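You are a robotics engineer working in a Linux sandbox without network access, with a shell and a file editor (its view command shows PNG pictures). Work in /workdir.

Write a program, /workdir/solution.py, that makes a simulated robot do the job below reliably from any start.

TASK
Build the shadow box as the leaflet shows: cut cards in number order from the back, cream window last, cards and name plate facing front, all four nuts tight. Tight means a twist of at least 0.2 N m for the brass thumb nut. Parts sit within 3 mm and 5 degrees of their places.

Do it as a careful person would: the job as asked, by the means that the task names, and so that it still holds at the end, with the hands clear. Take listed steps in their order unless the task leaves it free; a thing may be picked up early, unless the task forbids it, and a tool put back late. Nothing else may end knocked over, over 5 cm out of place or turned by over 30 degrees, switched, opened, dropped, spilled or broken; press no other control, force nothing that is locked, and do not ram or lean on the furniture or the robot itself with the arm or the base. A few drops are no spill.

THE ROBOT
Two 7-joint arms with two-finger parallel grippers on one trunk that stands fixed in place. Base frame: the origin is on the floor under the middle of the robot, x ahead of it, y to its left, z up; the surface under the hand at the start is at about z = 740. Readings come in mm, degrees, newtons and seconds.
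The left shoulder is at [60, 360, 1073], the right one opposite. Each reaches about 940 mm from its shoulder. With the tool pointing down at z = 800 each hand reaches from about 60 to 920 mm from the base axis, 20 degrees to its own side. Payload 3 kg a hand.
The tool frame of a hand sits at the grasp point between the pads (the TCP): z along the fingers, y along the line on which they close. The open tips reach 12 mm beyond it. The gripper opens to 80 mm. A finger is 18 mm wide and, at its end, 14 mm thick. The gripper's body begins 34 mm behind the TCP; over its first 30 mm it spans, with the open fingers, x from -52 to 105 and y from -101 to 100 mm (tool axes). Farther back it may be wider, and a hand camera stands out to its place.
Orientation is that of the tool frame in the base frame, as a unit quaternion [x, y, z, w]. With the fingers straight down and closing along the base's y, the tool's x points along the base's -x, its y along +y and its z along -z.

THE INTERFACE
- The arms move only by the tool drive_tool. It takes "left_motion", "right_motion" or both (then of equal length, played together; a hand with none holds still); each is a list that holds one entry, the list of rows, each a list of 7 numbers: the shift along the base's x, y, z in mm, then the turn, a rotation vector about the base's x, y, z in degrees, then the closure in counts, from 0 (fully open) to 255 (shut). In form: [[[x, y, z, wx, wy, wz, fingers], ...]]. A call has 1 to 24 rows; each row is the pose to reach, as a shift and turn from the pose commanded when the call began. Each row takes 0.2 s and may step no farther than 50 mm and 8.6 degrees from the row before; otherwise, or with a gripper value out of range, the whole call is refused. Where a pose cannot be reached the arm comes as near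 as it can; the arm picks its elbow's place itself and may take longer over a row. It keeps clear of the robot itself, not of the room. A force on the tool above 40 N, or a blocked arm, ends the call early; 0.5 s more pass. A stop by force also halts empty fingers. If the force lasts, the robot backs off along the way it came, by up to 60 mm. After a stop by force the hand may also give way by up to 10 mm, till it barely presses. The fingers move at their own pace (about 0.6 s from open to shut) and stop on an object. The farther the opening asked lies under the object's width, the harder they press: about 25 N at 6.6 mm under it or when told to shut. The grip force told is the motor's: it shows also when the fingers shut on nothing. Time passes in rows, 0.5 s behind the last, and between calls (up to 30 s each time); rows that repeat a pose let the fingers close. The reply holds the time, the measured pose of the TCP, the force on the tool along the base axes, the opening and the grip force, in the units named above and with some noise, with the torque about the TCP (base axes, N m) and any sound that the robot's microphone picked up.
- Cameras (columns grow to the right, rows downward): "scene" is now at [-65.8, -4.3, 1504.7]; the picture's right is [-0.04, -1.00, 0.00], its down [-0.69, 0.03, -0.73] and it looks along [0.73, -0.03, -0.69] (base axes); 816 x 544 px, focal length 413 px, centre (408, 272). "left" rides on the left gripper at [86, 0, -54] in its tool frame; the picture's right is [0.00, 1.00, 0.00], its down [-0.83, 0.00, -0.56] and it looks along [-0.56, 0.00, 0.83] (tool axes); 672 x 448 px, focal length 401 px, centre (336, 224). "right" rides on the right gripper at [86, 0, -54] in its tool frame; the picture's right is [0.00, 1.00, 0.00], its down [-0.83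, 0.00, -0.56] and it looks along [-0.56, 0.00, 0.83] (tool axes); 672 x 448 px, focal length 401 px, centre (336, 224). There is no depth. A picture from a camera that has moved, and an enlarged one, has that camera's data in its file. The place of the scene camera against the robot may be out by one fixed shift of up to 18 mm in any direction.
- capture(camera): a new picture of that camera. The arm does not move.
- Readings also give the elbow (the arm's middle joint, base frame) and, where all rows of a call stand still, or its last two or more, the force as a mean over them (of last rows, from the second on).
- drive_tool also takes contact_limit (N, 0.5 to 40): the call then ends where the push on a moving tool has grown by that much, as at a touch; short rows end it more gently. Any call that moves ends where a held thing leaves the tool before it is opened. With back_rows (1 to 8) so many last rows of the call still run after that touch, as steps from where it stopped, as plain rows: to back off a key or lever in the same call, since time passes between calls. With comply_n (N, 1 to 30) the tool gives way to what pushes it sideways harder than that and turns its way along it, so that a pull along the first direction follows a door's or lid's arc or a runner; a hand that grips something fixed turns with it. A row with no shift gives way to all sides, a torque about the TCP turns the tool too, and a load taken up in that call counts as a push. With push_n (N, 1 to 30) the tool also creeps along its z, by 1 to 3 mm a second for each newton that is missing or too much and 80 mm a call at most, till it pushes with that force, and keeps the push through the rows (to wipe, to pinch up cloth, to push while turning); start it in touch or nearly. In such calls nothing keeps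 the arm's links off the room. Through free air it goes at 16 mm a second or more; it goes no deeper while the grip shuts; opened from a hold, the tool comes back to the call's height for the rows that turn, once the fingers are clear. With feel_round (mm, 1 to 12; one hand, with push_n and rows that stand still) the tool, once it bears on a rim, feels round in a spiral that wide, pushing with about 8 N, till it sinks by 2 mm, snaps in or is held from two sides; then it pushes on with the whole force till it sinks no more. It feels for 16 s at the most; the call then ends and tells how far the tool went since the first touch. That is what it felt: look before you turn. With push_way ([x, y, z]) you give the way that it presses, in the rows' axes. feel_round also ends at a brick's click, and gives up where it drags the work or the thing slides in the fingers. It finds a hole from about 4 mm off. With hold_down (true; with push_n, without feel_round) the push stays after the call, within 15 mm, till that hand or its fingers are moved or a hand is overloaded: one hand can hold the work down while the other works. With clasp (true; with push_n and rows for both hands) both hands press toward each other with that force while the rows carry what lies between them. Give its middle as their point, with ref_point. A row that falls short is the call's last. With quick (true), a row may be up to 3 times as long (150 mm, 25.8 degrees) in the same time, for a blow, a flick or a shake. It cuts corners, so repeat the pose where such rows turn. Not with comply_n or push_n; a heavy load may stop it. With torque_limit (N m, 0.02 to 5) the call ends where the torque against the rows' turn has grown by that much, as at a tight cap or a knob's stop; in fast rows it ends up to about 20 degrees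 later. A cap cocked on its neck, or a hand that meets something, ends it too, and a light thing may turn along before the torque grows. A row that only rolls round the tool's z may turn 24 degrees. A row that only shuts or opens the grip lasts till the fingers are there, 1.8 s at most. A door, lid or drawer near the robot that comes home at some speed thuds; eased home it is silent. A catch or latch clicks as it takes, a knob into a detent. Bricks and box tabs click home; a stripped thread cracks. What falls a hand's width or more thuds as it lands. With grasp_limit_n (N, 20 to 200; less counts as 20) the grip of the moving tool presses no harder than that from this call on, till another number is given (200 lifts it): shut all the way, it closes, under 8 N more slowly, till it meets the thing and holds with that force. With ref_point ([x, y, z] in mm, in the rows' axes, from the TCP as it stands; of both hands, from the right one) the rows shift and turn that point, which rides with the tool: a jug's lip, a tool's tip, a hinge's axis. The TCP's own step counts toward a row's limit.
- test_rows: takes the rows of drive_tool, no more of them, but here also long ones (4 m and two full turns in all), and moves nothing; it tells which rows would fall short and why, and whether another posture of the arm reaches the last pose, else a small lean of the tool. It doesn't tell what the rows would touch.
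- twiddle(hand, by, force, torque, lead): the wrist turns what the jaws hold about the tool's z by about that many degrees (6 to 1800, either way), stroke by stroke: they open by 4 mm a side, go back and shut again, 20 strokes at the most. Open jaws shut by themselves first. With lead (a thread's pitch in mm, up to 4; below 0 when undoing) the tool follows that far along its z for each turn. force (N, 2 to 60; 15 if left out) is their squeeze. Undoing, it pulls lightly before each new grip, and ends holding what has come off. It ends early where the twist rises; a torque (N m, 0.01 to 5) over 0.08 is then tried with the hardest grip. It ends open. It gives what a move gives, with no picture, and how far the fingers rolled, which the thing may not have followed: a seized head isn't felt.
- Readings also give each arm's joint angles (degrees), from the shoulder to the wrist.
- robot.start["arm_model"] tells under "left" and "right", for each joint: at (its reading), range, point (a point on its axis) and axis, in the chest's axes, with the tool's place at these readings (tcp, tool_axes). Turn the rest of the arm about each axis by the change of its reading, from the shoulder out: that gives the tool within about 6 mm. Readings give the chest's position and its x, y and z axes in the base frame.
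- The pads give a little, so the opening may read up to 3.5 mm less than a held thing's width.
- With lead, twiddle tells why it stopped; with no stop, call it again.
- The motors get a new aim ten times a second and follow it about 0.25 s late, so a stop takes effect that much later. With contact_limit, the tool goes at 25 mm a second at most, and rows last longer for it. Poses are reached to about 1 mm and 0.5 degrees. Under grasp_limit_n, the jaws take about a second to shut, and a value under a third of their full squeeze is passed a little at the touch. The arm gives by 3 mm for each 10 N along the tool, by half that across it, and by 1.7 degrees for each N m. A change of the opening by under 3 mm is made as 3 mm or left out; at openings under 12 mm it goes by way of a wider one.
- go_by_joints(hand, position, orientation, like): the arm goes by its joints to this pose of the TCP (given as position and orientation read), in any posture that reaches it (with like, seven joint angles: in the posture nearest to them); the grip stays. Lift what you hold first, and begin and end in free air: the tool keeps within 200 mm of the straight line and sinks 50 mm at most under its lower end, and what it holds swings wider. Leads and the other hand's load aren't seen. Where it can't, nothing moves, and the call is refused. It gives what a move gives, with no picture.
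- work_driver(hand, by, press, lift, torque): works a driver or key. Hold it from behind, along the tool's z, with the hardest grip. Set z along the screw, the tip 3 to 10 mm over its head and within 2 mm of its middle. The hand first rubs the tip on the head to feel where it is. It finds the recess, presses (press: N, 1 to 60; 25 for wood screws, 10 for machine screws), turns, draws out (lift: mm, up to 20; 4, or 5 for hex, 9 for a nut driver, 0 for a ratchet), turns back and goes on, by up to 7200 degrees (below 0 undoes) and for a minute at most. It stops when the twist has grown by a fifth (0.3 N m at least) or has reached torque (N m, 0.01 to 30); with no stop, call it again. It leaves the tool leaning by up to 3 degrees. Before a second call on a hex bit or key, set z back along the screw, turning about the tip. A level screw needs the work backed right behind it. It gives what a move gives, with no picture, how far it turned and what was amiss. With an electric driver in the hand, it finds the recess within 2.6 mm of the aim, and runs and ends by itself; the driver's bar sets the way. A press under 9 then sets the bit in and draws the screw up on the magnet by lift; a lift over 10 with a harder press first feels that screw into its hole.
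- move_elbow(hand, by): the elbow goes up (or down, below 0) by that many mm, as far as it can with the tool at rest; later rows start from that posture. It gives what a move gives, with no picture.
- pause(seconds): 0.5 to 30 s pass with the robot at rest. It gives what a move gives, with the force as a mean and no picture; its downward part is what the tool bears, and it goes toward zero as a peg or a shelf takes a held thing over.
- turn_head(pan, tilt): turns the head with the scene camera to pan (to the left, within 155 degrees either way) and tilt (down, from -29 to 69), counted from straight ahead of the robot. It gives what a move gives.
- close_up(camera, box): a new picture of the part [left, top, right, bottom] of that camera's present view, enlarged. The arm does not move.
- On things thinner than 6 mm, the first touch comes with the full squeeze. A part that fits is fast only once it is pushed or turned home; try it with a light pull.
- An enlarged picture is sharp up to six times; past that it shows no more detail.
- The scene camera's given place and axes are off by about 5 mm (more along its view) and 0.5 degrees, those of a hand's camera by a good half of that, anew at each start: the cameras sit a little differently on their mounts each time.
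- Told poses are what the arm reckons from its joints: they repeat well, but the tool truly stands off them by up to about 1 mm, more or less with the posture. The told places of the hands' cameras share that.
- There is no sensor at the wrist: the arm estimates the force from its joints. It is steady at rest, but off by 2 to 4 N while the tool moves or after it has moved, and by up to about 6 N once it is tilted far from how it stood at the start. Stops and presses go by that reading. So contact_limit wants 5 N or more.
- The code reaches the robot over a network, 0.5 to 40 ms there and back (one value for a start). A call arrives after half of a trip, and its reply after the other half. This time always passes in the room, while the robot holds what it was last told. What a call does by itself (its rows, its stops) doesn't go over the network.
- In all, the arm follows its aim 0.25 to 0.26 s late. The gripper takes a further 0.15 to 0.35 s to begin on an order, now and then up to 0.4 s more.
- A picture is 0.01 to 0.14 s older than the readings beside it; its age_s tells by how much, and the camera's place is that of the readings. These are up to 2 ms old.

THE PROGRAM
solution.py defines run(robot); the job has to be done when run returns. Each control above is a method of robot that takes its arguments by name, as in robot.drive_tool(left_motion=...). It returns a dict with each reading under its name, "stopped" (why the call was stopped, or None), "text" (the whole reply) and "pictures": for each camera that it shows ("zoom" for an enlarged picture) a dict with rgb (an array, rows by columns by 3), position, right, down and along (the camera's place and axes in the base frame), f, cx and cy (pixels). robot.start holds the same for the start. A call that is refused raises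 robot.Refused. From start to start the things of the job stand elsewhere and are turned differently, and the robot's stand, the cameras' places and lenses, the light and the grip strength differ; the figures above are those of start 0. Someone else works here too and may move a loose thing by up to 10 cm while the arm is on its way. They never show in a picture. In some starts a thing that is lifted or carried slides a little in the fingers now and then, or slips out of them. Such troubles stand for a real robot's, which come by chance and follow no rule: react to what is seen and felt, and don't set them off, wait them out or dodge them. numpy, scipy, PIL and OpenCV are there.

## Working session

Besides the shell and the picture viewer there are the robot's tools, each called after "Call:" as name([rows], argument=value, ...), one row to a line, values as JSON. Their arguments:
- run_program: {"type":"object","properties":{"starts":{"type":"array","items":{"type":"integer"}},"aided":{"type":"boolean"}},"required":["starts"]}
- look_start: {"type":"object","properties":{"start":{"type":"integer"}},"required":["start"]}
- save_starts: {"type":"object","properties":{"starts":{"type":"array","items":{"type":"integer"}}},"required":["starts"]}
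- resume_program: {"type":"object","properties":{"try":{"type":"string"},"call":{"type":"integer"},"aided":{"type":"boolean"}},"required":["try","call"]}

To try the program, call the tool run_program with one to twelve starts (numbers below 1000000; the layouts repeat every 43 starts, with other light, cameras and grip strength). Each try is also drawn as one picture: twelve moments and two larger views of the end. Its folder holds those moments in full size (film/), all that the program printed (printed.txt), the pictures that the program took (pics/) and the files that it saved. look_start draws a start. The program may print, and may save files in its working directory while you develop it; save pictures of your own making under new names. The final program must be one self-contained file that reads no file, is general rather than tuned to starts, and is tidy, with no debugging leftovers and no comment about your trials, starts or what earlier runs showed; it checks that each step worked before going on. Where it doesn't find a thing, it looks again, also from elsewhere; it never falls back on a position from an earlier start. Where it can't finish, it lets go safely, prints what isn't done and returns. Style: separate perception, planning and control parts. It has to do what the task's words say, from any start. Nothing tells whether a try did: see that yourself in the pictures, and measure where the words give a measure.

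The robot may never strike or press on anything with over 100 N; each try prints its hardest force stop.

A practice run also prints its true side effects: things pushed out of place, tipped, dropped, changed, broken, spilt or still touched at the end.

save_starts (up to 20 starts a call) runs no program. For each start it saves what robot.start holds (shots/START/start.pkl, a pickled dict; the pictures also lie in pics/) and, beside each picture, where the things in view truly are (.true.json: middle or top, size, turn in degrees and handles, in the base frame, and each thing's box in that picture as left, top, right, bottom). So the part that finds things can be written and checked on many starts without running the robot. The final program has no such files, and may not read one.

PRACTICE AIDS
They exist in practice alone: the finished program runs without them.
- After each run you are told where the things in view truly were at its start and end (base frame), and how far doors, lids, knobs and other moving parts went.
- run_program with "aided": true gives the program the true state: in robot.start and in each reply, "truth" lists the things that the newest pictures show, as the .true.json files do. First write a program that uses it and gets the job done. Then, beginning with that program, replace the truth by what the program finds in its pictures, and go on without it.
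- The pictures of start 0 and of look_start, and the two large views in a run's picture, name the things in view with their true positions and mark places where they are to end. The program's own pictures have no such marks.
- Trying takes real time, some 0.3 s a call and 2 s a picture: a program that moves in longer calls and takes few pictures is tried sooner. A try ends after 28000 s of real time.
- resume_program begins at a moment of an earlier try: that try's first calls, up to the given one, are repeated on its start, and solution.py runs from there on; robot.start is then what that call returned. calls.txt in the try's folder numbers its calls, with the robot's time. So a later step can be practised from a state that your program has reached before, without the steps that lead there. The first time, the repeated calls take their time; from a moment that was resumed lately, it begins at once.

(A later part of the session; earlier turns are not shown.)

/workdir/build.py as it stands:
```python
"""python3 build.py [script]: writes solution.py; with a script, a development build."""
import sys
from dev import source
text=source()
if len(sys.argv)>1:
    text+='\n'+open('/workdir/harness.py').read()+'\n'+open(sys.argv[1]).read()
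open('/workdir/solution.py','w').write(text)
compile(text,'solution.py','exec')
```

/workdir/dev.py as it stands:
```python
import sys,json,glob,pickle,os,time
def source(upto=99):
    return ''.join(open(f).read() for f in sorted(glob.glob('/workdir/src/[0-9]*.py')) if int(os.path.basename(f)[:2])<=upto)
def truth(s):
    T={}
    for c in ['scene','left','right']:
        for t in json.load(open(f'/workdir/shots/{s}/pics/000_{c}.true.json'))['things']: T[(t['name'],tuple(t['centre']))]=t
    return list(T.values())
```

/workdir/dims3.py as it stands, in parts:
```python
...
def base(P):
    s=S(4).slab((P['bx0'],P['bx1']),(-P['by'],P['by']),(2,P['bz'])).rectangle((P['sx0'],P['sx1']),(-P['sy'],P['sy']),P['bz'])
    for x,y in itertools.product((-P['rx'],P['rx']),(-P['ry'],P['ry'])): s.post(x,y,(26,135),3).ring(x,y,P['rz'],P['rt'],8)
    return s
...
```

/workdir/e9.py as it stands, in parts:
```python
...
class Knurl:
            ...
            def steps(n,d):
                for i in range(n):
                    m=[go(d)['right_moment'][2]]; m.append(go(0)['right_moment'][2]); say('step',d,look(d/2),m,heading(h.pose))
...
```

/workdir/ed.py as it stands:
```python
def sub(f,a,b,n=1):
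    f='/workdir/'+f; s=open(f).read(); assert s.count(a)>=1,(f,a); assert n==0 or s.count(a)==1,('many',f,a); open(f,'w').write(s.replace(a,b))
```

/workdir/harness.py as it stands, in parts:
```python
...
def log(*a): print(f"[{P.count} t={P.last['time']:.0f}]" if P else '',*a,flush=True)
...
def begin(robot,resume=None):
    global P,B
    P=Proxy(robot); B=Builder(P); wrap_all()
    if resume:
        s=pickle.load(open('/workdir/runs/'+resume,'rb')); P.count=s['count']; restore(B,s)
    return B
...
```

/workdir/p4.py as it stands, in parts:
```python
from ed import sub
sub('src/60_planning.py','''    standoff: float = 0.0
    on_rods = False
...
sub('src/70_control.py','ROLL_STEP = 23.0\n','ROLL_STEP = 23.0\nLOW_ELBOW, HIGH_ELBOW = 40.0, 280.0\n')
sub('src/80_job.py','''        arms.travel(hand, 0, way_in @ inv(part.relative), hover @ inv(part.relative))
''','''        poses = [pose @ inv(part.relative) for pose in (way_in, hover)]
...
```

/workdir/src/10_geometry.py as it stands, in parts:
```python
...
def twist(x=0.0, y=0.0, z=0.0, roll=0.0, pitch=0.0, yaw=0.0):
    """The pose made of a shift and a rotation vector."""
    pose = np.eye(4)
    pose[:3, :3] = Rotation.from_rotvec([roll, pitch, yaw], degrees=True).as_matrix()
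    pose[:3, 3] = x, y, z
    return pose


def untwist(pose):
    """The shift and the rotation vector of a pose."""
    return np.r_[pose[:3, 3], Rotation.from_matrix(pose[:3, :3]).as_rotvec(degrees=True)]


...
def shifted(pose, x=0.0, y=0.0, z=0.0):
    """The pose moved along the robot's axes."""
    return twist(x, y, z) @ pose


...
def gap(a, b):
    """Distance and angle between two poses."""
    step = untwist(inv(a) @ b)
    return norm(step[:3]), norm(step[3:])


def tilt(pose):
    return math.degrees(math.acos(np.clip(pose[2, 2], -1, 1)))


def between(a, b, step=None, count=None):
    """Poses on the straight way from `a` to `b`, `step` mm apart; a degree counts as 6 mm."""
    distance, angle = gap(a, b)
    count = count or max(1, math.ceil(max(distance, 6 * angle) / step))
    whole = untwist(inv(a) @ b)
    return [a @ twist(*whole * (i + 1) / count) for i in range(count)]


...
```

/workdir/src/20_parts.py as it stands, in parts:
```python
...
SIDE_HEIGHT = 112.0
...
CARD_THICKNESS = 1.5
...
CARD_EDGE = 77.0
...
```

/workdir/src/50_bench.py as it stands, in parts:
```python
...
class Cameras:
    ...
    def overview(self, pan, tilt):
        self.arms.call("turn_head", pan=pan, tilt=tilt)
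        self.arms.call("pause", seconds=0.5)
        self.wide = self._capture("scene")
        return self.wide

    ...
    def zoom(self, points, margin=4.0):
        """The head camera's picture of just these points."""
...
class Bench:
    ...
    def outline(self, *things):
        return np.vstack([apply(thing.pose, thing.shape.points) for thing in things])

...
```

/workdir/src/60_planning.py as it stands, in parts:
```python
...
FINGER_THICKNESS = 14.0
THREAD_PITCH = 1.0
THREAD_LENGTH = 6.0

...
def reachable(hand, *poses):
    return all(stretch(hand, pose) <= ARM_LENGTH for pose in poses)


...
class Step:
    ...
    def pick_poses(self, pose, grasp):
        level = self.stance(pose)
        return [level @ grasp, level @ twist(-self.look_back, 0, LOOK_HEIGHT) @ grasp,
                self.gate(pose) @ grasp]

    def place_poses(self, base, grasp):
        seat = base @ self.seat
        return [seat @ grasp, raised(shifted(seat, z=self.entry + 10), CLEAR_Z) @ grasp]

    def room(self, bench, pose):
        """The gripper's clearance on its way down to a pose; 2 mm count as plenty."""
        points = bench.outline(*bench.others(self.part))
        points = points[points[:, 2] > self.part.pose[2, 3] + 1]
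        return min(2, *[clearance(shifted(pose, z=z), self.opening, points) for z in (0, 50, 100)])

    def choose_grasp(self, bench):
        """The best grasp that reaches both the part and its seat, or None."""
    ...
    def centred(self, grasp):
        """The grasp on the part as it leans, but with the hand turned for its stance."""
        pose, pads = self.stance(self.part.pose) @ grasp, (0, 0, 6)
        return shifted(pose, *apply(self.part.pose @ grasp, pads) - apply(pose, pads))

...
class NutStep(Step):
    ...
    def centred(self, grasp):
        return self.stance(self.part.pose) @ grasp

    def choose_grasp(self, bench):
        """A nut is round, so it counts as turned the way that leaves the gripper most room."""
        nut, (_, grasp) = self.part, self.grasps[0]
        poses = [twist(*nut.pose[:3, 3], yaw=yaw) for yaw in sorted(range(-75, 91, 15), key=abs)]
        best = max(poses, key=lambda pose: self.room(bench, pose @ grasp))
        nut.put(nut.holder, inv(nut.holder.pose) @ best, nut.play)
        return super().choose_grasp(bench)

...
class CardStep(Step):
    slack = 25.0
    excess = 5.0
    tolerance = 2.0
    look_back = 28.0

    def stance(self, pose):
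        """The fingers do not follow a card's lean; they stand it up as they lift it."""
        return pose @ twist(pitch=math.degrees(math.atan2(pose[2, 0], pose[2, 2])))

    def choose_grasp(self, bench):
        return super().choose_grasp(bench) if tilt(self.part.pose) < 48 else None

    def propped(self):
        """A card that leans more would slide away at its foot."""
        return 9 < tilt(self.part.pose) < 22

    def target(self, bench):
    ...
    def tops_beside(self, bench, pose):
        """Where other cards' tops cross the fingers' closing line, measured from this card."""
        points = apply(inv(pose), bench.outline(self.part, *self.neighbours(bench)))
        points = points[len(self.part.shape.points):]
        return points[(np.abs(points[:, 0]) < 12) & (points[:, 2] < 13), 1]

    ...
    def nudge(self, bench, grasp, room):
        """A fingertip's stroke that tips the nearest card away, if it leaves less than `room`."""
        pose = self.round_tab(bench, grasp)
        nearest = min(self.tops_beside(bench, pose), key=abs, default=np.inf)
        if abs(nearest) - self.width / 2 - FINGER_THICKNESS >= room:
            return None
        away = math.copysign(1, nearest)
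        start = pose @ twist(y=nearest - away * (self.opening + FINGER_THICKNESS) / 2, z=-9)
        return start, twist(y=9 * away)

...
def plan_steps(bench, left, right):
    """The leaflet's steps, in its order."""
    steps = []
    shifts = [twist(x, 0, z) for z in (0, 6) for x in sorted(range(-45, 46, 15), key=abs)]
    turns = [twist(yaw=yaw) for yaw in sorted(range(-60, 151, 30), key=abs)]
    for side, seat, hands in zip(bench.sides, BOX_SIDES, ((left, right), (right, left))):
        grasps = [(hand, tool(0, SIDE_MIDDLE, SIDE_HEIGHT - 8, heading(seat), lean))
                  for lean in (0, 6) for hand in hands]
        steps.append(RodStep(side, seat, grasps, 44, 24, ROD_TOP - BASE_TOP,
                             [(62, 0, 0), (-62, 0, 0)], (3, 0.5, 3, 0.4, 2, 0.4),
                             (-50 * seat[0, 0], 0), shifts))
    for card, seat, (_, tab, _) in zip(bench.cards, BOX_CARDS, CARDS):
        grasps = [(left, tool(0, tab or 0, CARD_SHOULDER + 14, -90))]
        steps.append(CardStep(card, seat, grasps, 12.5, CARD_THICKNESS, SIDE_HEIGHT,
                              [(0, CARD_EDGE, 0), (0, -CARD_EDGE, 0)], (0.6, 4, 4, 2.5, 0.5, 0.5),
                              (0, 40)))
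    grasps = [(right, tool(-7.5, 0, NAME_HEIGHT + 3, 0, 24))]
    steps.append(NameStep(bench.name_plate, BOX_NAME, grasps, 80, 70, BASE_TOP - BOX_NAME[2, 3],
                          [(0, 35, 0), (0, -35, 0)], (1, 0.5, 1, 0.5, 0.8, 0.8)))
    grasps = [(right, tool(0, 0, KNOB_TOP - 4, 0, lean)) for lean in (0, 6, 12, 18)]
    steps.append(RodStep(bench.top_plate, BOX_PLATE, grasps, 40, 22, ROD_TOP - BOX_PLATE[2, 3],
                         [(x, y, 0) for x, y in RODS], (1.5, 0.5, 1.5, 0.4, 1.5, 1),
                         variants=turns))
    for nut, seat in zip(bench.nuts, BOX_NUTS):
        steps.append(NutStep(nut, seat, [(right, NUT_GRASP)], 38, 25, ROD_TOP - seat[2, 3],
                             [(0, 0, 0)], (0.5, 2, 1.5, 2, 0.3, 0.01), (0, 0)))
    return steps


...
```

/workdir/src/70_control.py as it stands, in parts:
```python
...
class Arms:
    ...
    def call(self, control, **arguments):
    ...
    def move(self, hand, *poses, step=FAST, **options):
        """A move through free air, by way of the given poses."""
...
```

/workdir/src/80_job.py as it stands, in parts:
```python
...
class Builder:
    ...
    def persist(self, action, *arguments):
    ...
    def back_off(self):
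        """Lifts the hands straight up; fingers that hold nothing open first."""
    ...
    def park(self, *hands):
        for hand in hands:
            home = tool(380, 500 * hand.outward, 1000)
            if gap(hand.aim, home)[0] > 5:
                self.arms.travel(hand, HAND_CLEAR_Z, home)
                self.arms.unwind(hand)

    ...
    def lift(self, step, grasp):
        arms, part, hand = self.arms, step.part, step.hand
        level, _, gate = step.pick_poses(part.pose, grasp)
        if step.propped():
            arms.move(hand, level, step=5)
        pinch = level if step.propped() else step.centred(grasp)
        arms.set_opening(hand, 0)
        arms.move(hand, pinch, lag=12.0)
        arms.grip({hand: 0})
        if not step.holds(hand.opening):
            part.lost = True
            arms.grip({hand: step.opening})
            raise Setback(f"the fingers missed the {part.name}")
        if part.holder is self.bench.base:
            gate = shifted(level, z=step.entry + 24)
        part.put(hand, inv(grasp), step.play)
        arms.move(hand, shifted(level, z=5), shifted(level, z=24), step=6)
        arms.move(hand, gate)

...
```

```bash
cd /workdir && cat > ed1.py <<'E'
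from ed import sub
sub('src/60_planning.py','''    slack = 25.0
    excess = 5.0
''','''    slack = 30.0
    excess = 8.0
''')
sub('src/60_planning.py','''        return super().choose_grasp(bench) if tilt(self.part.pose) < 48 else None

    def propped(self):
        """A card that leans more would slide away at its foot."""
        return 9 < tilt(self.part.pose) < 22
''','''        """A card that leans steeply is taken by a corner, if one sticks out of the row."""
        lean, (hand, _) = tilt(self.part.pose), self.grasps[0]
        self.opening = 2 * CARD_OPENING
        for grasp in [change @ self.grasps[0][1] for change in self.variants]:
            if (STEEP <= lean < 55 and self.room(bench, self.centred(grasp)) > 1
                    and reachable(hand, *self.pick_poses(self.part.pose, grasp),
                                  *self.place_poses(bench.base.pose, grasp))):
                return hand, grasp
        self.opening = CARD_OPENING
        return super().choose_grasp(bench) if lean < 48 else None

    def propped(self):
        return 9 < tilt(self.part.pose) < STEEP
''')
sub('src/60_planning.py','''THREAD_PITCH = 1.0
''','''CARD_OPENING = 12.5
STEEP = 22.0        # a card that leans more slides away at its foot when its top is pushed
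THREAD_PITCH = 1.0
''')
sub('src/60_planning.py','''        steps.append(CardStep(card, seat, grasps, 12.5, CARD_THICKNESS, SIDE_HEIGHT,
                              [(0, CARD_EDGE, 0), (0, -CARD_EDGE, 0)], (0.6, 4, 4, 2.5, 0.5, 0.5),
                              (0, 40)))''','''        corners = [twist(0, y - (tab or 0), 0 if tab is None else -12) for y in (65, -65, 71, -71)]
        steps.append(CardStep(card, seat, grasps, CARD_OPENING, CARD_THICKNESS, SIDE_HEIGHT,
                              [(0, CARD_EDGE, 0), (0, -CARD_EDGE, 0)], (0.6, 4, 4, 2.5, 0.5, 0.5),
                              (0, 40), corners))''')
sub('src/80_job.py','''        arms.move(hand, shifted(level, z=5), shifted(level, z=24), step=6)
''','''        halfway = between(pinch, level, count=2)[0]
        arms.move(hand, shifted(halfway, z=5), shifted(level, z=24), step=6)
''')
E
python3 ed1.py; ls runs/055_start{16,27,3,35}/mark_lost* runs/056_*/mark_lost* runs/057_*/mark_lost* runs/058_*/mark_lost* 2>/dev/null | tr '\n' ' '; for f in runs/05[6-8]*/printed.txt; do grep -E "^   [0-9]+ .*truth" $f | sed 's/array//; s/np.float64//g' | awk -v f=$f '{t=$8; gsub(/\)/,"",t); if (t+0>=22) print f, $0}' | cut -c1-170; done
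```

```text
runs/055_start16/mark_lost2_105.pkl runs/055_start16/mark_lost3_153.pkl runs/055_start16/mark_lost4_202.pkl runs/055_start16/mark_lost5_254.pkl runs/055_start16/mark_lost6_303.pkl runs/055_start16/mark_lost7_353.pkl runs/055_start16/mark_lost7_379.pkl runs/055_start16/mark_lost8_413.pkl runs/055_start16/mark_lost8_441.pkl runs/055_start27/mark_lost11_524.pkl runs/055_start27/mark_lost12_561.pkl runs/055_start27/mark_lost12_597.pkl runs/055_start27/mark_lost3_129.pkl runs/055_start27/mark_lost4_179.pkl runs/055_start27/mark_lost5_240.pkl runs/055_start27/mark_lost6_290.pkl runs/055_start27/mark_lost7_340.pkl runs/055_start27/mark_lost8_389.pkl runs/055_start27/mark_lost8_424.pkl runs/055_start27/mark_lost9_454.pkl runs/055_start3/mark_lost3_127.pkl runs/055_start3/mark_lost4_176.pkl runs/055_start3/mark_lost5_223.pkl runs/055_start3/mark_lost6_273.pkl runs/055_start3/mark_lost7_322.pkl runs/055_start3/mark_lost8_398.pkl runs/055_start3/mark_lost8_423.pkl runs/055_start3/mark_lost8_449.pkl runs/055_start35/mark_lost10_396.pkl runs/055_start35/mark_lost3_126.pkl runs/055_start35/mark_lost5_196.pkl runs/055_start35/mark_lost7_266.pkl runs/055_start35/mark_lost9_337.pkl runs/055_start35/mark_lost9_364.pkl runs/056_start16/mark_lost2_104.pkl runs/056_start16/mark_lost3_162.pkl runs/056_start16/mark_lost4_212.pkl runs/056_start16/mark_lost4_240.pkl runs/056_start16/mark_lost5_269.pkl runs/056_start16/mark_lost6_326.pkl runs/056_start16/mark_lost8_414.pkl runs/056_start16/mark_lost8_440.pkl runs/056_start16/mark_lost8_464.pkl runs/056_start27/mark_lost11_583.pkl runs/056_start27/mark_lost12_633.pkl runs/056_start27/mark_lost12_659.pkl runs/056_start27/mark_lost12_683.pkl runs/056_start27/mark_lost3_131.pkl runs/056_start27/mark_lost4_181.pkl runs/056_start27/mark_lost5_230.pkl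 runs/056_start27/mark_lost6_280.pkl runs/056_start27/mark_lost7_329.pkl runs/056_start27/mark_lost8_380.pkl runs/056_start27/mark_lost8_417.pkl runs/056_start27/mark_lost8_452.pkl runs/056_start27/mark_lost9_504.pkl runs/056_start3/mark_lost3_127.pkl runs/056_start3/mark_lost4_176.pkl runs/056_start3/mark_lost5_237.pkl runs/056_start3/mark_lost5_263.pkl runs/056_start3/mark_lost5_288.pkl runs/056_start3/mark_lost6_330.pkl runs/056_start3/mark_lost7_389.pkl runs/056_start3/mark_lost8_439.pkl runs/056_start3/mark_lost8_465.pkl runs/056_start3/mark_lost8_489.pkl runs/056_start35/mark_lost10_418.pkl runs/056_start35/mark_lost3_126.pkl runs/056_start35/mark_lost5_196.pkl runs/056_start35/mark_lost5_226.pkl runs/056_start35/mark_lost7_297.pkl runs/056_start35/mark_lost9_368.pkl runs/057_start3/mark_lost10_624.pkl runs/057_start3/mark_lost6_331.pkl runs/057_start3/mark_lost7_382.pkl runs/057_start3/mark_lost8_433.pkl runs/057_start3/mark_lost8_469.pkl runs/057_start3/mark_lost8_504.pkl runs/057_start3/mark_lost9_556.pkl runs/057_start3/mark_lost9_583.pkl runs/058_start35/mark_lost2_161.pkl runs/058_start35/mark_lost3_212.pkl runs/058_start35/mark_lost4_262.pkl runs/058_start35/mark_lost5_338.pkl runs/058_start35/mark_lost6_388.pkl runs/056_start16/printed.txt    436 red truth ([487.0, 224.0, 755.0], -89.0, 105) found None
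runs/056_start16/printed.txt    460 red truth ([487.0, 224.0, 755.0], -89.0, 105) found None
runs/056_start16/printed.txt    484 red truth ([487.0, 224.0, 755.0], -89.0, 105) found None
runs/056_start27/printed.txt    413 red truth ([468.0, 156.0, 741.0], -89.0, 90) found None
runs/056_start27/printed.txt    448 red truth ([468.0, 156.0, 741.0], -89.0, 90) found None
runs/056_start27/printed.txt    483 red truth ([468.0, 156.0, 741.0], -89.0, 90) found None
runs/056_start27/printed.txt    515 white truth ([670.0, 197.0, 816.0], -91.0, 27) found (([669., 197., 815.]), 0, 26, 'rack')
runs/056_start27/printed.txt    655 cream truth ([752.0, 184.0, 767.0], -89.0, 90) found None
runs/056_start27/printed.txt    679 cream truth ([752.0, 184.0, 767.0], -89.0, 90) found None
runs/056_start27/printed.txt    703 cream truth ([752.0, 184.0, 767.0], -89.0, 90) found None
runs/056_start3/printed.txt    259 teal truth ([883.0, 189.0, 754.0], -93.0, 104) found None
runs/056_start3/printed.txt    284 teal truth ([883.0, 189.0, 754.0], -93.0, 104) found None
runs/056_start3/printed.txt    309 teal truth ([883.0, 189.0, 754.0], -93.0, 104) found None
runs/056_start3/printed.txt    461 red truth ([525.0, 205.0, 755.0], -91.0, 105) found None
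runs/056_start3/printed.txt    485 red truth ([525.0, 205.0, 755.0], -91.0, 105) found None
runs/056_start3/printed.txt    509 red truth ([525.0, 205.0, 755.0], -91.0, 105) found None
runs/056_start35/printed.txt    430 pink truth ([723.0, 176.0, 807.0], -91.0, 43) found (([723., 177., 807.]), -1, 44, 'rack')
runs/057_start3/printed.txt    465 red truth ([513.0, 205.0, 741.0], -93.0, 90) found None
runs/057_start3/printed.txt    500 red truth ([513.0, 205.0, 741.0], -93.0, 90) found None
runs/057_start3/printed.txt    535 red truth ([513.0, 205.0, 741.0], -93.0, 90) found None
runs/057_start3/printed.txt    567 white truth ([706.0, 192.0, 816.0], -94.0, 27) found (([705., 192., 816.]), -4, 26, 'rack')
runs/057_start3/printed.txt    595 white truth ([694.0, 193.0, 808.0], -97.0, 42) found (([694., 193., 808.]), -7, 42, 'rack')
runs/057_start3/printed.txt    636 pink truth ([765.0, 194.0, 810.0], -93.0, 38) found (([758., 195., 818.]), -4, 38, 'rack')
```

```bash
cd /workdir && cat > e16.py <<'E'
ATTEMPTS=3
MARKS=['055_start16/mark_lost7_353.pkl','055_start27/mark_lost8_389.pkl','055_start3/mark_lost8_398.pkl','055_start35/mark_lost9_337.pkl','055_start35/mark_lost10_396.pkl']
def run(robot):
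    now=robot.start['time']
    def when(m):
        d,n=m.split('/')[0],m[:-4].split('_')[-1]
        return next(float(l.split()[1]) for l in open(f'/workdir/runs/{d}/calls.txt') if l.split()[0]==n)
    name=min(MARKS,key=lambda m:abs(when(m)-now)); b=begin(robot,name); log(name,now,when(name))
    step=b.steps[int(name.split('lost')[1].split('_')[0])]
    b.arms.call('pause',seconds=0.5); b.cameras.overview(-8,43)
    _l=Builder.lift
    def lift(self,step,grasp):
        log('LIFT',untwist(step.part.pose),'grasp',grasp[:3,3],step.opening); b.cameras.zoom(b.bench.outline(step.part),20)
        _l(self,step,grasp); b.cameras.zoom(b.bench.outline(step.part),20)
    Builder.lift=lift
    try: b.persist(b.install,step); log('RESULT ok')
    except Exception as e: log('RESULT failed',e); b.back_off(); b.park(*b.arms.hands); b.cameras.zoom(b.bench.outline(b.bench.rack),30)
E
python3 build.py e16.py; python3 lint.py | head -1; grep -E "^(353|389|398|337|396) " runs/055_start{16,27,3,35}/calls.txt
```

```text
undefined: set()
runs/055_start16/calls.txt:337 483.6 s drive_tool
runs/055_start16/calls.txt:353 498.0 s capture
runs/055_start16/calls.txt:389 553.0 s capture
runs/055_start16/calls.txt:396 556.2 s close_up
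runs/055_start16/calls.txt:398 560.2 s close_up
runs/055_start27/calls.txt:337 485.4 s drive_tool
runs/055_start27/calls.txt:353 508.9 s close_up
runs/055_start27/calls.txt:389 549.7 s capture
runs/055_start27/calls.txt:396 561.3 s drive_tool
runs/055_start27/calls.txt:398 564.7 s drive_tool
runs/055_start3/calls.txt:337 487.7 s capture
runs/055_start3/calls.txt:353 514.9 s drive_tool
runs/055_start3/calls.txt:389 566.2 s drive_tool
runs/055_start3/calls.txt:396 573.5 s drive_tool
runs/055_start3/calls.txt:398 574.3 s capture
runs/055_start35/calls.txt:337 471.9 s capture
runs/055_start35/calls.txt:353 499.1 s drive_tool
runs/055_start35/calls.txt:389 544.8 s drive_tool
runs/055_start35/calls.txt:396 549.4 s capture
runs/055_start35/calls.txt:398 552.7 s close_up
```

Call:
resume_program(try="055_start16", call=353)

```text
start 16: the program ran to its end; ended at 578 s after 41 calls; force stops 0; side effects: none; picture: runs/066_start16/film.png
truly, at the start (base frame, mm): shadow box base middle [669.0, -84.0, 814.0], turned -81.0 degrees; grooved side middle [665.0, 72.0, 808.0], turned 90.0 degrees; grooved side middle [665.0, -469.0, 814.0], turned -90.0 degrees; blue cut card middle [737.0, 187.0, 807.0], turned -90.0 degrees; yellow cut card middle [572.0, 187.0, 807.0], turned -90.0 degrees; purple cut card middle [667.0, 187.0, 807.0], turned -90.0 degrees; teal cut card middle [785.0, 187.0, 807.0], turned -90.0 degrees; beige cut card middle [620.0, 187.0, 807.0], turned -90.0 degrees; brown cut card middle [714.0, 187.0, 807.0], turned -90.0 degrees; red cut card middle [549.0, 187.0, 807.0], turned -90.0 degrees; white cut card middle [643.0, 187.0, 807.0], turned -90.0 degrees; pink cut card middle [761.0, 187.0, 807.0], turned -90.0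 degrees; green cut card middle [596.0, 187.0, 808.0], turned -90.0 degrees; cream window card middle [690.0, 187.0, 808.0], turned -90.0 degrees; clear top plate middle [713.0, -338.0, 784.0], turned -90.0 degrees; brass name plate middle [560.0, -338.0, 769.0], turned -90.0 degrees
truly, at the end (base frame, mm): shadow box base middle [481.0, -89.0, 814.0], turned -90.0 degrees; grooved side middle [489.0, -5.0, 818.0], turned 90.0 degrees; grooved side middle [489.0, -174.0, 818.0], turned -90.0 degrees; blue cut card middle [544.0, -89.0, 817.0], turned -90.0 degrees; yellow cut card middle [533.0, -89.0, 817.0], turned -90.0 degrees; purple cut card middle [522.0, -89.0, 817.0], turned -90.0 degrees; teal cut card middle [511.0, -89.0, 817.0], turned -90.0 degrees; beige cut card middle [500.0, -90.0, 817.0], turned -90.0 degrees; brown cut card middle [489.0, -89.0, 817.0], turned -90.0 degrees; red cut card middle [545.0, 188.0, 807.0], turned -90.0 degrees; white cut card middle [644.0, 187.0, 807.0], turned -90.0 degrees; pink cut card middle [763.0, 187.0, 807.0], turned -90.0 degrees; green cut card middle [592.0, 187.0, 807.0], turned -90.0 degrees; cream window card middle [686.0, 187.0, 807.0], turned -90.0 degrees; clear top plate middle [713.0, -338.0, 784.0], turned -90.0 degrees; brass name plate middle [560.0, -338.0, 769.0], turned -90.0 degrees
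.00 -> 0.91
[369 t=525] _adopt brown card 6 rack [719.54 223.42 768.23   0.98  26.11  -0.55] support 0.55 best 0.91 -> 0.91
[369 t=525] _adopt brown card 6 rack [718.77 222.45 773.74   0.03  29.62  -0.36] support 0.60 best 0.91 -> 0.91
[369 t=525] _adopt brown card 6 rack [713.65 222.67 764.26   0.08  29.8   -0.52] support 0.69 best 0.91 -> 0.91
[372 t=546] track rack () ['0371_scene', '0372_left'] 0.91 [666.77 187.44  -0.16] moved [-0.25  0.17 -0.  ] 0.4s
[372 t=546] measure ['0371_scene', '0372_left'] sway [-0.1   0.41 -0.09] [-0.26 -0.09  0.25]
       brown card 6 0.78 [ 0.16 -0.17  0.23 -0.07 -0.38  0.13]
       rack 0.96 [-0.3  -0.04  0.    0.    0.   -0.02]
       pink card 9 0.96 [ 0.14 -0.22  0.15 -0.02 -0.94 -0.04]
[374 t=551] feel limit 8 left -0.0 force [ 0.9 -0.6  1.4] at [762.  287.7 854.6]
[374 t=551] LIFT [714.76 222.98 765.96   0.3   29.23  -0.49] grasp [  0.   65.  100.5] 25.0
[378 t=554] grip [(1.9, 41.8)]
Trying again: the left hand fell short.
[379 t=557] SETBACK the left hand fell short
[385 t=563] track base () ['0384_scene', '0385_left'] 0.92 [489.41 -88.71  -0.35] moved [ 0.42 -0.06 -0.03] 0.8s
[385 t=563] measure ['0384_scene', '0385_left'] sway [-0.01  0.38  0.06] [ 0.36 -0.21  0.3 ]
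       brown card 6 0.91 [ 0.31 -1.58  5.4  -1.02 -0.01  0.04]
       base 0.93 [-0.13  0.12  0.    0.    0.    0.03]
       left side 0.96 [ 0.29  0.31 -0.14  0.11 -0.09  0.07]
       right side 0.97 [ 0.07  0.06  0.03  0.09 -0.01  0.04]
[387 t=569] feel limit 7 left 0.0 force [ 0.4 -0.6  1.4] at [489.  -24.  954.3]
[388 t=573] STOPPED drive_tool stopped in row 17 (left hand): the force on the tool changed by as much as was asked; the commanded pose now l [489.1, -25.0, 886.1] [380.1, -500.2, 1000.2]
[389 t=574] STOPPED drive_tool stopped in row 3 (left hand): the force on the tool changed by as much as was asked; the commanded pose now li [489.0, -25.3, 886.1] [380.0, -500.2, 1000.2]
[389 t=574] feel limit 10.0 left 27.8 force [ 0.6 -0.7  1.9] at [489.  -25.3 886.1]
[394 t=577] track base () ['0393_scene', '0394_left'] 0.85 [487.86 -88.63  -0.3 ] moved [-1.42 -0.05  0.02] 1.0s
[394 t=577] measure ['0393_scene', '0394_left'] sway [-0.04  0.07 -0.35] [-0.39 -0.43  0.34]
       brown card 6 0.86 [ 0.18  0.07 -0.37  0.05  0.31  0.07]
       base 0.96 [ 1.17  0.02  0.    0.    0.   -0.01]
       left side 0.97 [ 0.73 -0.03 -0.16 -0.02  0.03 -0.17]
       right side 1.0 [-0.96  0.28 -0.1  -0.12 -0.    0.3 ]
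[394 t=577] MARK install7
[394 t=577] RESULT ok
```

```bash
cd /workdir && cat > ed1.py <<'E'
from ed import sub
sub('src/60_planning.py','''    slack = 30.0
''','''    slack = 40.0
''')
sub('src/80_job.py','''shifted(level, z=24), step=6)
''','''shifted(level, z=24), step=6, lag=12.0)
''')
E
python3 ed1.py; cat >> e16.py <<'E'
_f=Arms.follow
def follow(s,paths,*a,**k):
    r=_f(s,paths,*a,**k)
    for h,p in paths.items():
        if gap(p[-1],h.pose)[0]>3 and not k.get('contact_limit'): log('LAG',untwist(inv(p[-1])@h.pose),h.force,h.opening)
    return r
Arms.follow=follow
E
python3 build.py e16.py; ls runs/066_start16/pics | tail -22 | tr '\n' ' '; grep -n "close_up\|capture" runs/066_start16/calls.txt | tail -12
```

```text
406_left.json 406_left.png 408_left.json 408_left.png 410_left.json 410_left.png 415_zoom.json 415_zoom.png 416_left.json 416_left.png 419_zoom.json 419_zoom.png 424_scene.json 424_scene.png 428_zoom.json 428_zoom.png 429_left.json 429_left.png 437_zoom.json 437_zoom.png 438_left.json 438_left.png 361:361 507.7 s capture
363:363 510.7 s capture
365:365 513.9 s capture
367:367 517.1 s capture
371:371 545.8 s close_up
372:372 545.9 s capture
375:375 551.3 s close_up
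380:380 556.9 s capture
384:384 563.2 s close_up
385:385 563.3 s capture
393:393 577.4 s close_up
394:394 577.5 s capture
```

Call:
resume_program(try="055_start27", call=389)

```text
start 27: the program ran to its end; ended at 623 s after 39 calls; force stops 0; side effects: none; picture: runs/067_start27/film.png
truly, at the start (base frame, mm): shadow box base middle [627.0, -109.0, 814.0], turned 0.0 degrees; grooved side middle [665.0, 72.0, 808.0], turned 90.0 degrees; grooved side middle [665.0, -469.0, 814.0], turned -90.0 degrees; blue cut card middle [737.0, 187.0, 807.0], turned -90.0 degrees; yellow cut card middle [572.0, 187.0, 807.0], turned -90.0 degrees; purple cut card middle [667.0, 187.0, 807.0], turned -90.0 degrees; teal cut card middle [785.0, 187.0, 807.0], turned -90.0 degrees; beige cut card middle [620.0, 187.0, 807.0], turned -90.0 degrees; brown cut card middle [714.0, 187.0, 807.0], turned -90.0 degrees; red cut card middle [549.0, 187.0, 807.0], turned -90.0 degrees; white cut card middle [643.0, 187.0, 807.0], turned -90.0 degrees; pink cut card middle [761.0, 187.0, 807.0], turned -90.0 degrees; green cut card middle [596.0, 187.0, 808.0], turned -90.0 degrees; cream window card middle [690.0, 187.0, 808.0], turned -90.0 degrees; clear top plate middle [713.0, -338.0, 784.0], turned -90.0 degrees; brass name plate middle [560.0, -338.0, 769.0], turned -90.0 degrees
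truly, at the end (base frame, mm): shadow box base middle [481.0, -90.0, 814.0], turned -91.0 degrees; grooved side middle [491.0, -6.0, 818.0], turned 89.0 degrees; grooved side middle [489.0, -174.0, 818.0], turned -91.0 degrees; blue cut card middle [545.0, -92.0, 817.0], turned -91.0 degrees; yellow cut card middle [533.0, -91.0, 817.0], turned -91.0 degrees; purple cut card middle [522.0, -91.0, 817.0], turned -91.0 degrees; teal cut card middle [512.0, -91.0, 817.0], turned -91.0 degrees; beige cut card middle [501.0, -91.0, 817.0], turned -91.0 degrees; brown cut card middle [489.0, -90.0, 817.0], turned -91.0 degrees; red cut card middle [479.0, -89.0, 817.0], turned -91.0 degrees; white cut card middle [645.0, 188.0, 807.0], turned -90.0 degrees; pink cut card middle [760.0, 187.0, 807.0], turned -90.0 degrees; green cut card middle [597.0, 188.0, 807.0], turned -90.0 degrees; cream window card middle [692.0, 187.0, 807.0], turned -90.0 degrees; clear top plate middle [713.0, -338.0, 784.0], turned -90.0 degrees; brass name plate middle [560.0, -338.0, 769.0], turned -90.0 degrees
0.42 -0.35]
[404 t=574] _adopt red card 7 rack [547.26 227.13 765.37   1.21  31.16  -0.3 ] support 0.90 best 0.00 -> 0.90
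[404 t=574] _adopt red card 7 rack [549.2  226.81 769.21   1.11  31.15  -0.19] support 0.64 best 0.90 -> 0.90
[404 t=574] _adopt red card 7 rack [554.75 227.9  773.37   2.21  28.95  -0.46] support 0.55 best 0.90 -> 0.90
[404 t=574] _adopt red card 7 rack [546.28 226.78 764.31   0.94  31.44  -0.13] support 0.67 best 0.90 -> 0.90
[407 t=594] track rack () ['0406_scene', '0407_left'] 0.98 [667.08 187.45  -0.16] moved [-0.43  0.4   0.01] 0.3s
[407 t=594] measure ['0406_scene', '0407_left'] sway [-0.11  0.28 -0.59] [-0.13 -0.24  0.58]
       red card 7 0.9 [ 0.29 -0.08  0.07 -0.05 -0.59  0.18]
       rack 0.98 [-0.47 -0.04  0.    0.    0.   -0.01]
       green card 10 0.91 [-0.23 -0.25 -0.06  0.04 -1.32 -0.03]
[409 t=599] feel limit 8 left 0.1 force [1.4 0.7 1. ] at [595.9 290.8 854. ]
[409 t=599] LIFT [547.11 227.43 765.28   1.21  30.58  -0.11] grasp [  0.   65.  100.5] 25.0
[413 t=602] grip [(5.5, 36.2)]
[419 t=610] track base () ['0418_scene', '0419_left'] 0.93 [488.58 -89.82  -0.56] moved [-0.1  -0.01  0.01] 0.3s
[419 t=610] measure ['0418_scene', '0419_left'] sway [ 0.06 -0.33 -0.51] [ 0.22 -0.31  0.05]
       red card 7 0.9 [ 0.05 -1.49 -0.43 -0.92 -0.39 -0.41]
       base 0.94 [0.11 0.17 0.   0.   0.   0.01]
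       left side 0.97 [ 0.09  0.11  0.   -0.03 -0.04  0.01]
       right side 0.98 [-0.08  0.13  0.04  0.1  -0.01  0.01]
[421 t=615] feel limit 7 left -0.1 force [1.  0.  1.7] at [478.8 -24.8 959.9]
[422 t=619] STOPPED drive_tool stopped in row 18 (left hand): the force on the tool changed by as much as was asked; the commanded pose now l [477.6, -24.7, 886.0] [380.1, -499.6, 999.8]
[423 t=620] STOPPED drive_tool stopped in row 3 (left hand): the force on the tool changed by as much as was asked; the commanded pose now li [477.5, -24.7, 886.0] [380.0, -499.5, 999.8]
[423 t=620] feel limit 10.0 left 22.0 force [-1.  -0.4  2.4] at [477.5 -24.7 886. ]
[428 t=623] track base () ['0427_scene', '0428_left'] 0.85 [489.18 -89.52  -0.71] moved [ 0.48  0.13 -0.15] 0.9s
[428 t=623] measure ['0427_scene', '0428_left'] sway [-0.02 -0.1  -0.11] [-0.19 -0.16  0.34]
       red card 7 0.99 [ 0.44  0.57 -0.45  0.13  0.37 -0.05]
       base 0.96 [-0.2   0.06  0.    0.    0.   -0.03]
       left side 0.97 [ 0.18  0.12 -0.07  0.03  0.05 -0.01]
       right side 0.95 [-0.27 -0.12 -0.06 -0.09 -0.    0.17]
[428 t=623] MARK install8
[428 t=623] RESULT ok
```

Call:
resume_program(try="055_start3", call=398)

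```text
start 3: the program ran to its end; ended at 690 s after 54 calls; force stops 0; side effects: none; picture: runs/068_start3/film.png
truly, at the start (base frame, mm): shadow box base middle [760.0, -83.0, 814.0], turned -89.0 degrees; grooved side middle [765.0, 72.0, 808.0], turned 90.0 degrees; grooved side middle [765.0, -469.0, 814.0], turned -90.0 degrees; blue cut card middle [837.0, 187.0, 807.0], turned -90.0 degrees; yellow cut card middle [672.0, 187.0, 807.0], turned -90.0 degrees; purple cut card middle [767.0, 187.0, 807.0], turned -90.0 degrees; teal cut card middle [885.0, 187.0, 807.0], turned -90.0 degrees; beige cut card middle [720.0, 187.0, 807.0], turned -90.0 degrees; brown cut card middle [814.0, 187.0, 807.0], turned -90.0 degrees; red cut card middle [649.0, 187.0, 807.0], turned -90.0 degrees; white cut card middle [743.0, 187.0, 807.0], turned -90.0 degrees; pink cut card middle [861.0, 187.0, 807.0], turned -90.0 degrees; green cut card middle [696.0, 187.0, 808.0], turned -90.0 degrees; cream window card middle [790.0, 187.0, 808.0], turned -90.0 degrees; clear top plate middle [813.0, -338.0, 784.0], turned -90.0 degrees; brass name plate middle [660.0, -338.0, 769.0], turned -90.0 degrees
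truly, at the end (base frame, mm): shadow box base middle [479.0, -89.0, 814.0], turned -90.0 degrees; grooved side middle [488.0, -6.0, 818.0], turned 90.0 degrees; grooved side middle [487.0, -174.0, 818.0], turned -90.0 degrees; blue cut card middle [542.0, -91.0, 817.0], turned -90.0 degrees; yellow cut card middle [531.0, -89.0, 817.0], turned -90.0 degrees; purple cut card middle [697.0, 185.0, 814.0], turned -92.0 degrees; teal cut card middle [509.0, -90.0, 817.0], turned -90.0 degrees; beige cut card middle [498.0, -90.0, 817.0], turned -90.0 degrees; brown cut card middle [748.0, 182.0, 808.0], turned -93.0 degrees; red cut card middle [605.0, 205.0, 811.0], turned -93.0 degrees; white cut card middle [677.0, 185.0, 807.0], turned -93.0 degrees; pink cut card middle [792.0, 179.0, 807.0], turned -93.0 degrees; green cut card middle [633.0, 187.0, 807.0], turned -93.0 degrees; cream window card middle [721.0, 183.0, 807.0], turned -93.0 degrees; clear top plate middle [813.0, -338.0, 784.0], turned -90.0 degrees; brass name plate middle [660.0, -338.0, 769.0], turned -90.0 degrees
3 183.83  -2.71] moved [0.22 0.13 0.03] 0.5s
[425 t=631] measure ['0424_scene', '0425_left'] sway [-0.1   0.2   0.04] [ 0.38 -0.4   0.36]
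       red card 7 0.47 [ 0.12  0.17  0.07  0.01  0.   -0.02]
       rack 0.87 [ 0.13  0.12  0.    0.    0.   -0.02]
       green card 10 0.9 [-0.1   0.21 -0.06 -0.    0.55  0.06]
Trying again: the red card 7 is not in its place.
[425 t=631] SETBACK the red card 7 is not in its place
[440 t=658] measure ['0430_scene', '0432_left', '0434_left', '0436_left', '0438_left'] sway [-0.13 -0.17  0.71] [ 0.08 -0.07  0.78]
       base 0.98 [0.18 0.09 0.   0.   0.   0.01]
       rack 0.9 [-0.03 -0.1   0.    0.    0.    0.01]
       tray 0.85 [ 0.85  0.32  0.    0.    0.   -0.2 ]
       brown card 6 0.86 [-0.15 -0.18  0.03 -0.03  0.09  0.07]
       red card 7 0.54 [-0.86 -0.41 -0.05 -0.01  1.09  0.15]
       white card 8 0.98 [-0.16 -0.27 -0.03 -0.03  0.08 -0.04]
       pink card 9 0.95 [-0.12 -0.1  -0.05 -0.01  0.13 -0.05]
       green card 10 0.95 [-0.19 -0.05 -0.08  0.01  0.14  0.02]
       cream window 0.94 [ 0.13 -0.13  0.03  0.01 -0.06  0.03]
[440 t=658] _adopt red card 7 rack [572.29 206.48 765.93   0.94  35.25  -2.58] support 0.90 best 0.00 -> 0.90
[440 t=658] _adopt red card 7 rack [574.12 206.39 772.05   0.84  37.64  -2.65] support 0.65 best 0.90 -> 0.90
[440 t=658] _adopt red card 7 rack [579.43 206.91 771.93   1.61  33.97  -2.54] support 0.55 best 0.90 -> 0.90
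[440 t=658] _adopt red card 7 rack [570.78 206.71 763.34   0.99  35.49  -2.62] support 0.69 best 0.90 -> 0.90
[443 t=678] track rack () ['0442_scene', '0443_left'] 0.9 [701.89 183.94  -2.7 ] moved [-0.24  0.08  0.03] 0.6s
[443 t=678] measure ['0442_scene', '0443_left'] sway [-0.    0.24 -0.55] [ 0.26 -0.1   0.16]
       red card 7 0.89 [-0.41  0.02  0.15 -0.05  0.03  0.08]
       rack 0.9 [-0.09  0.03  0.    0.    0.   -0.03]
       green card 10 0.85 [-0.06  0.05  0.01 -0.03  0.01 -0.07]
[445 t=682] STOPPED drive_tool stopped in row 3 (left hand): the force on the tool changed by as much as was asked; the commanded pose now li [618.2, 269.4, 861.9] [380.0, -499.9, 1000.5]
[446 t=683] STOPPED drive_tool stopped in row 1 (left hand): the force on the tool changed by as much as was asked; the commanded pose now li [617.9, 269.3, 861.9] [380.0, -500.0, 1000.5]
[446 t=683] feel limit 5 left 3.3 force [ 0.1 -1.8  1.2] at [617.9 269.3 861.9]
[447 t=684] RESULT failed another card leaned against the red card 7
[447 t=684] SETBACK another card leaned against the red card 7
```

```bash
cd /workdir && grep -v "^       " runs/068_start3/printed.txt | cut -c1-190 | head -24; cat > ed1.py <<'E'
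from ed import sub
sub('src/60_planning.py','''(np.abs(points[:, 0]) < 12)''','''(np.abs(points[:, 0]) < 11)''')
sub('src/60_planning.py','''        if abs(nearest) - self.width / 2 - FINGER_THICKNESS >= room:
''','''        if (abs(nearest) - self.width / 2 - FINGER_THICKNESS >= room
                or tilt(self.part.pose) >= STEEP):
''')
E
python3 ed1.py; python3 build.py e16.py
```

```text
[398 t=574] 055_start3/mark_lost8_398.pkl 574.3 574.3
[402 t=578] ===== install8 red card 7
[413 t=600] measure ['0404_scene', '0406_left', '0408_left', '0410_left', '0412_left'] sway [-0.1  -0.06  0.75] [0.25 0.24 0.68]
[413 t=600] _adopt red card 7 rack [585.74 204.77 766.22   0.72  29.54  -3.11] support 0.92 best 0.00 -> 0.92
[413 t=600] _adopt red card 7 rack [585.35 204.23 771.17   0.57  31.18  -2.75] support 0.61 best 0.92 -> 0.92
[413 t=600] _adopt red card 7 rack [592.28 204.55 773.55   1.09  25.99  -2.98] support 0.56 best 0.92 -> 0.92
[413 t=600] _adopt red card 7 rack [584.75 204.87 765.23   0.77  29.88  -3.12] support 0.73 best 0.92 -> 0.92
[416 t=621] track rack () ['0415_scene', '0416_left'] 0.92 [702.07 183.74  -2.72] moved [ 0.04 -0.04  0.02] 0.5s
[416 t=621] measure ['0415_scene', '0416_left'] sway [-0.24  0.37 -0.14] [ 0.02 -0.17  0.39]
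[418 t=625] feel limit 5 left 0.3 force [ 2.4 -2.7  2.5] at [617.5 268.9 863.9]
Trying again: another card leaned against the red card 7.
[419 t=626] SETBACK another card leaned against the red card 7
[425 t=631] track rack () ['0424_scene', '0425_left'] 0.87 [702.03 183.83  -2.71] moved [0.22 0.13 0.03] 0.5s
[425 t=631] measure ['0424_scene', '0425_left'] sway [-0.1   0.2   0.04] [ 0.38 -0.4   0.36]
Trying again: the red card 7 is not in its place.
[425 t=631] SETBACK the red card 7 is not in its place
[440 t=658] measure ['0430_scene', '0432_left', '0434_left', '0436_left', '0438_left'] sway [-0.13 -0.17  0.71] [ 0.08 -0.07  0.78]
[440 t=658] _adopt red card 7 rack [572.29 206.48 765.93   0.94  35.25  -2.58] support 0.90 best 0.00 -> 0.90
[440 t=658] _adopt red card 7 rack [574.12 206.39 772.05   0.84  37.64  -2.65] support 0.65 best 0.90 -> 0.90
[440 t=658] _adopt red card 7 rack [579.43 206.91 771.93   1.61  33.97  -2.54] support 0.55 best 0.90 -> 0.90
[440 t=658] _adopt red card 7 rack [570.78 206.71 763.34   0.99  35.49  -2.62] support 0.69 best 0.90 -> 0.90
[443 t=678] track rack () ['0442_scene', '0443_left'] 0.9 [701.89 183.94  -2.7 ] moved [-0.24  0.08  0.03] 0.6s
[443 t=678] measure ['0442_scene', '0443_left'] sway [-0.    0.24 -0.55] [ 0.26 -0.1   0.16]
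[445 t=682] STOPPED drive_tool stopped in row 3 (left hand): the force on the tool changed by as much as was asked; the commanded pose now li [618.2, 269.4, 861.9] [380.0, -499.9, 1000.5]
```

Call:
resume_program(try="055_start3", call=398)

```text
start 3: the program ran to its end; ended at 653 s after 44 calls; force stops 0; side effects: none; picture: runs/069_start3/film.png
truly, at the start (base frame, mm): shadow box base middle [760.0, -83.0, 814.0], turned -89.0 degrees; grooved side middle [765.0, 72.0, 808.0], turned 90.0 degrees; grooved side middle [765.0, -469.0, 814.0], turned -90.0 degrees; blue cut card middle [837.0, 187.0, 807.0], turned -90.0 degrees; yellow cut card middle [672.0, 187.0, 807.0], turned -90.0 degrees; purple cut card middle [767.0, 187.0, 807.0], turned -90.0 degrees; teal cut card middle [885.0, 187.0, 807.0], turned -90.0 degrees; beige cut card middle [720.0, 187.0, 807.0], turned -90.0 degrees; brown cut card middle [814.0, 187.0, 807.0], turned -90.0 degrees; red cut card middle [649.0, 187.0, 807.0], turned -90.0 degrees; white cut card middle [743.0, 187.0, 807.0], turned -90.0 degrees; pink cut card middle [861.0, 187.0, 807.0], turned -90.0 degrees; green cut card middle [696.0, 187.0, 808.0], turned -90.0 degrees; cream window card middle [790.0, 187.0, 808.0], turned -90.0 degrees; clear top plate middle [813.0, -338.0, 784.0], turned -90.0 degrees; brass name plate middle [660.0, -338.0, 769.0], turned -90.0 degrees
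truly, at the end (base frame, mm): shadow box base middle [479.0, -89.0, 814.0], turned -90.0 degrees; grooved side middle [488.0, -6.0, 818.0], turned 90.0 degrees; grooved side middle [487.0, -174.0, 818.0], turned -90.0 degrees; blue cut card middle [542.0, -91.0, 817.0], turned -90.0 degrees; yellow cut card middle [531.0, -89.0, 817.0], turned -90.0 degrees; purple cut card middle [697.0, 185.0, 814.0], turned -92.0 degrees; teal cut card middle [509.0, -90.0, 817.0], turned -90.0 degrees; beige cut card middle [498.0, -90.0, 817.0], turned -90.0 degrees; brown cut card middle [748.0, 182.0, 808.0], turned -93.0 degrees; red cut card middle [554.0, 204.0, 761.0], turned -93.0 degrees; white cut card middle [677.0, 185.0, 807.0], turned -93.0 degrees; pink cut card middle [792.0, 179.0, 807.0], turned -93.0 degrees; green cut card middle [633.0, 186.0, 807.0], turned -93.0 degrees; cream window card middle [721.0, 183.0, 807.0], turned -93.0 degrees; clear top plate middle [813.0, -338.0, 784.0], turned -90.0 degrees; brass name plate middle [660.0, -338.0, 769.0], turned -90.0 degrees
OPPED drive_tool stopped in row 5 (left hand): the force on the tool changed by as much as was asked; the commanded pose now li [617.7, 268.6, 862.0] [380.0, -499.9, 1000.5]
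[419 t=626] STOPPED drive_tool stopped in row 2 (left hand): the force on the tool changed by as much as was asked; the commanded pose now li [617.1, 268.2, 861.9] [379.9, -500.0, 1000.5]
[419 t=626] feel limit 8 left 6.3 force [ 1.  -1.6  0.1] at [617.1 268.2 861.9]
Trying again: the fingers met something at the red card 7.
[419 t=626] SETBACK the fingers met something at the red card 7
[425 t=630] track rack () ['0424_scene', '0425_left'] 0.9 [702.05 183.93  -2.71] moved [0.09 0.08 0.04] 0.5s
[425 t=630] measure ['0424_scene', '0425_left'] sway [-0.05  0.11 -0.5 ] [-0.06 -0.5   0.48]
       red card 7 0.65 [ 0.35 -0.07 -0.07  0.01 -0.16  0.16]
       rack 0.89 [-0.23  0.23  0.    0.    0.   -0.04]
       green card 10 0.94 [ 0.   -0.1  -0.   -0.   -0.46  0.12]
[427 t=635] STOPPED drive_tool stopped in row 5 (left hand): the force on the tool changed by as much as was asked; the commanded pose now li [616.5, 267.6, 861.8] [380.0, -500.0, 1000.5]
[428 t=636] STOPPED drive_tool stopped in row 2 (left hand): the force on the tool changed by as much as was asked; the commanded pose now li [616.3, 267.3, 861.7] [379.9, -500.0, 1000.5]
[428 t=636] feel limit 8 left 6.2 force [-0.3 -0.7  0.3] at [616.3 267.3 861.7]
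Trying again: the fingers met something at the red card 7.
[428 t=636] SETBACK the fingers met something at the red card 7
[434 t=641] track rack () ['0433_scene', '0434_left'] 0.9 [702.05 183.92  -2.71] moved [ 0.24 -0.25  0.04] 0.6s
[434 t=641] measure ['0433_scene', '0434_left'] sway [-0.11  0.17 -0.43] [-0.02 -0.71  0.88]
       red card 7 0.61 [-0.22  0.32 -0.11  0.01  0.09 -0.07]
       rack 0.9 [-0.23  0.24  0.    0.    0.   -0.04]
       green card 10 0.94 [-0.28  0.26 -0.    0.    0.08 -0.05]
[436 t=646] STOPPED drive_tool stopped in row 5 (left hand): the force on the tool changed by as much as was asked; the commanded pose now li [616.6, 267.0, 861.9] [380.0, -500.0, 1000.5]
[437 t=647] STOPPED drive_tool stopped in row 2 (left hand): the force on the tool changed by as much as was asked; the commanded pose now li [616.3, 268.3, 861.9] [380.0, -499.9, 1000.5]
[437 t=647] feel limit 8 left 6.4 force [ 0.8 -0.4  1.2] at [616.3 268.3 861.9]
[437 t=647] RESULT failed the fingers met something at the red card 7
[437 t=647] SETBACK the fingers met something at the red card 7
```

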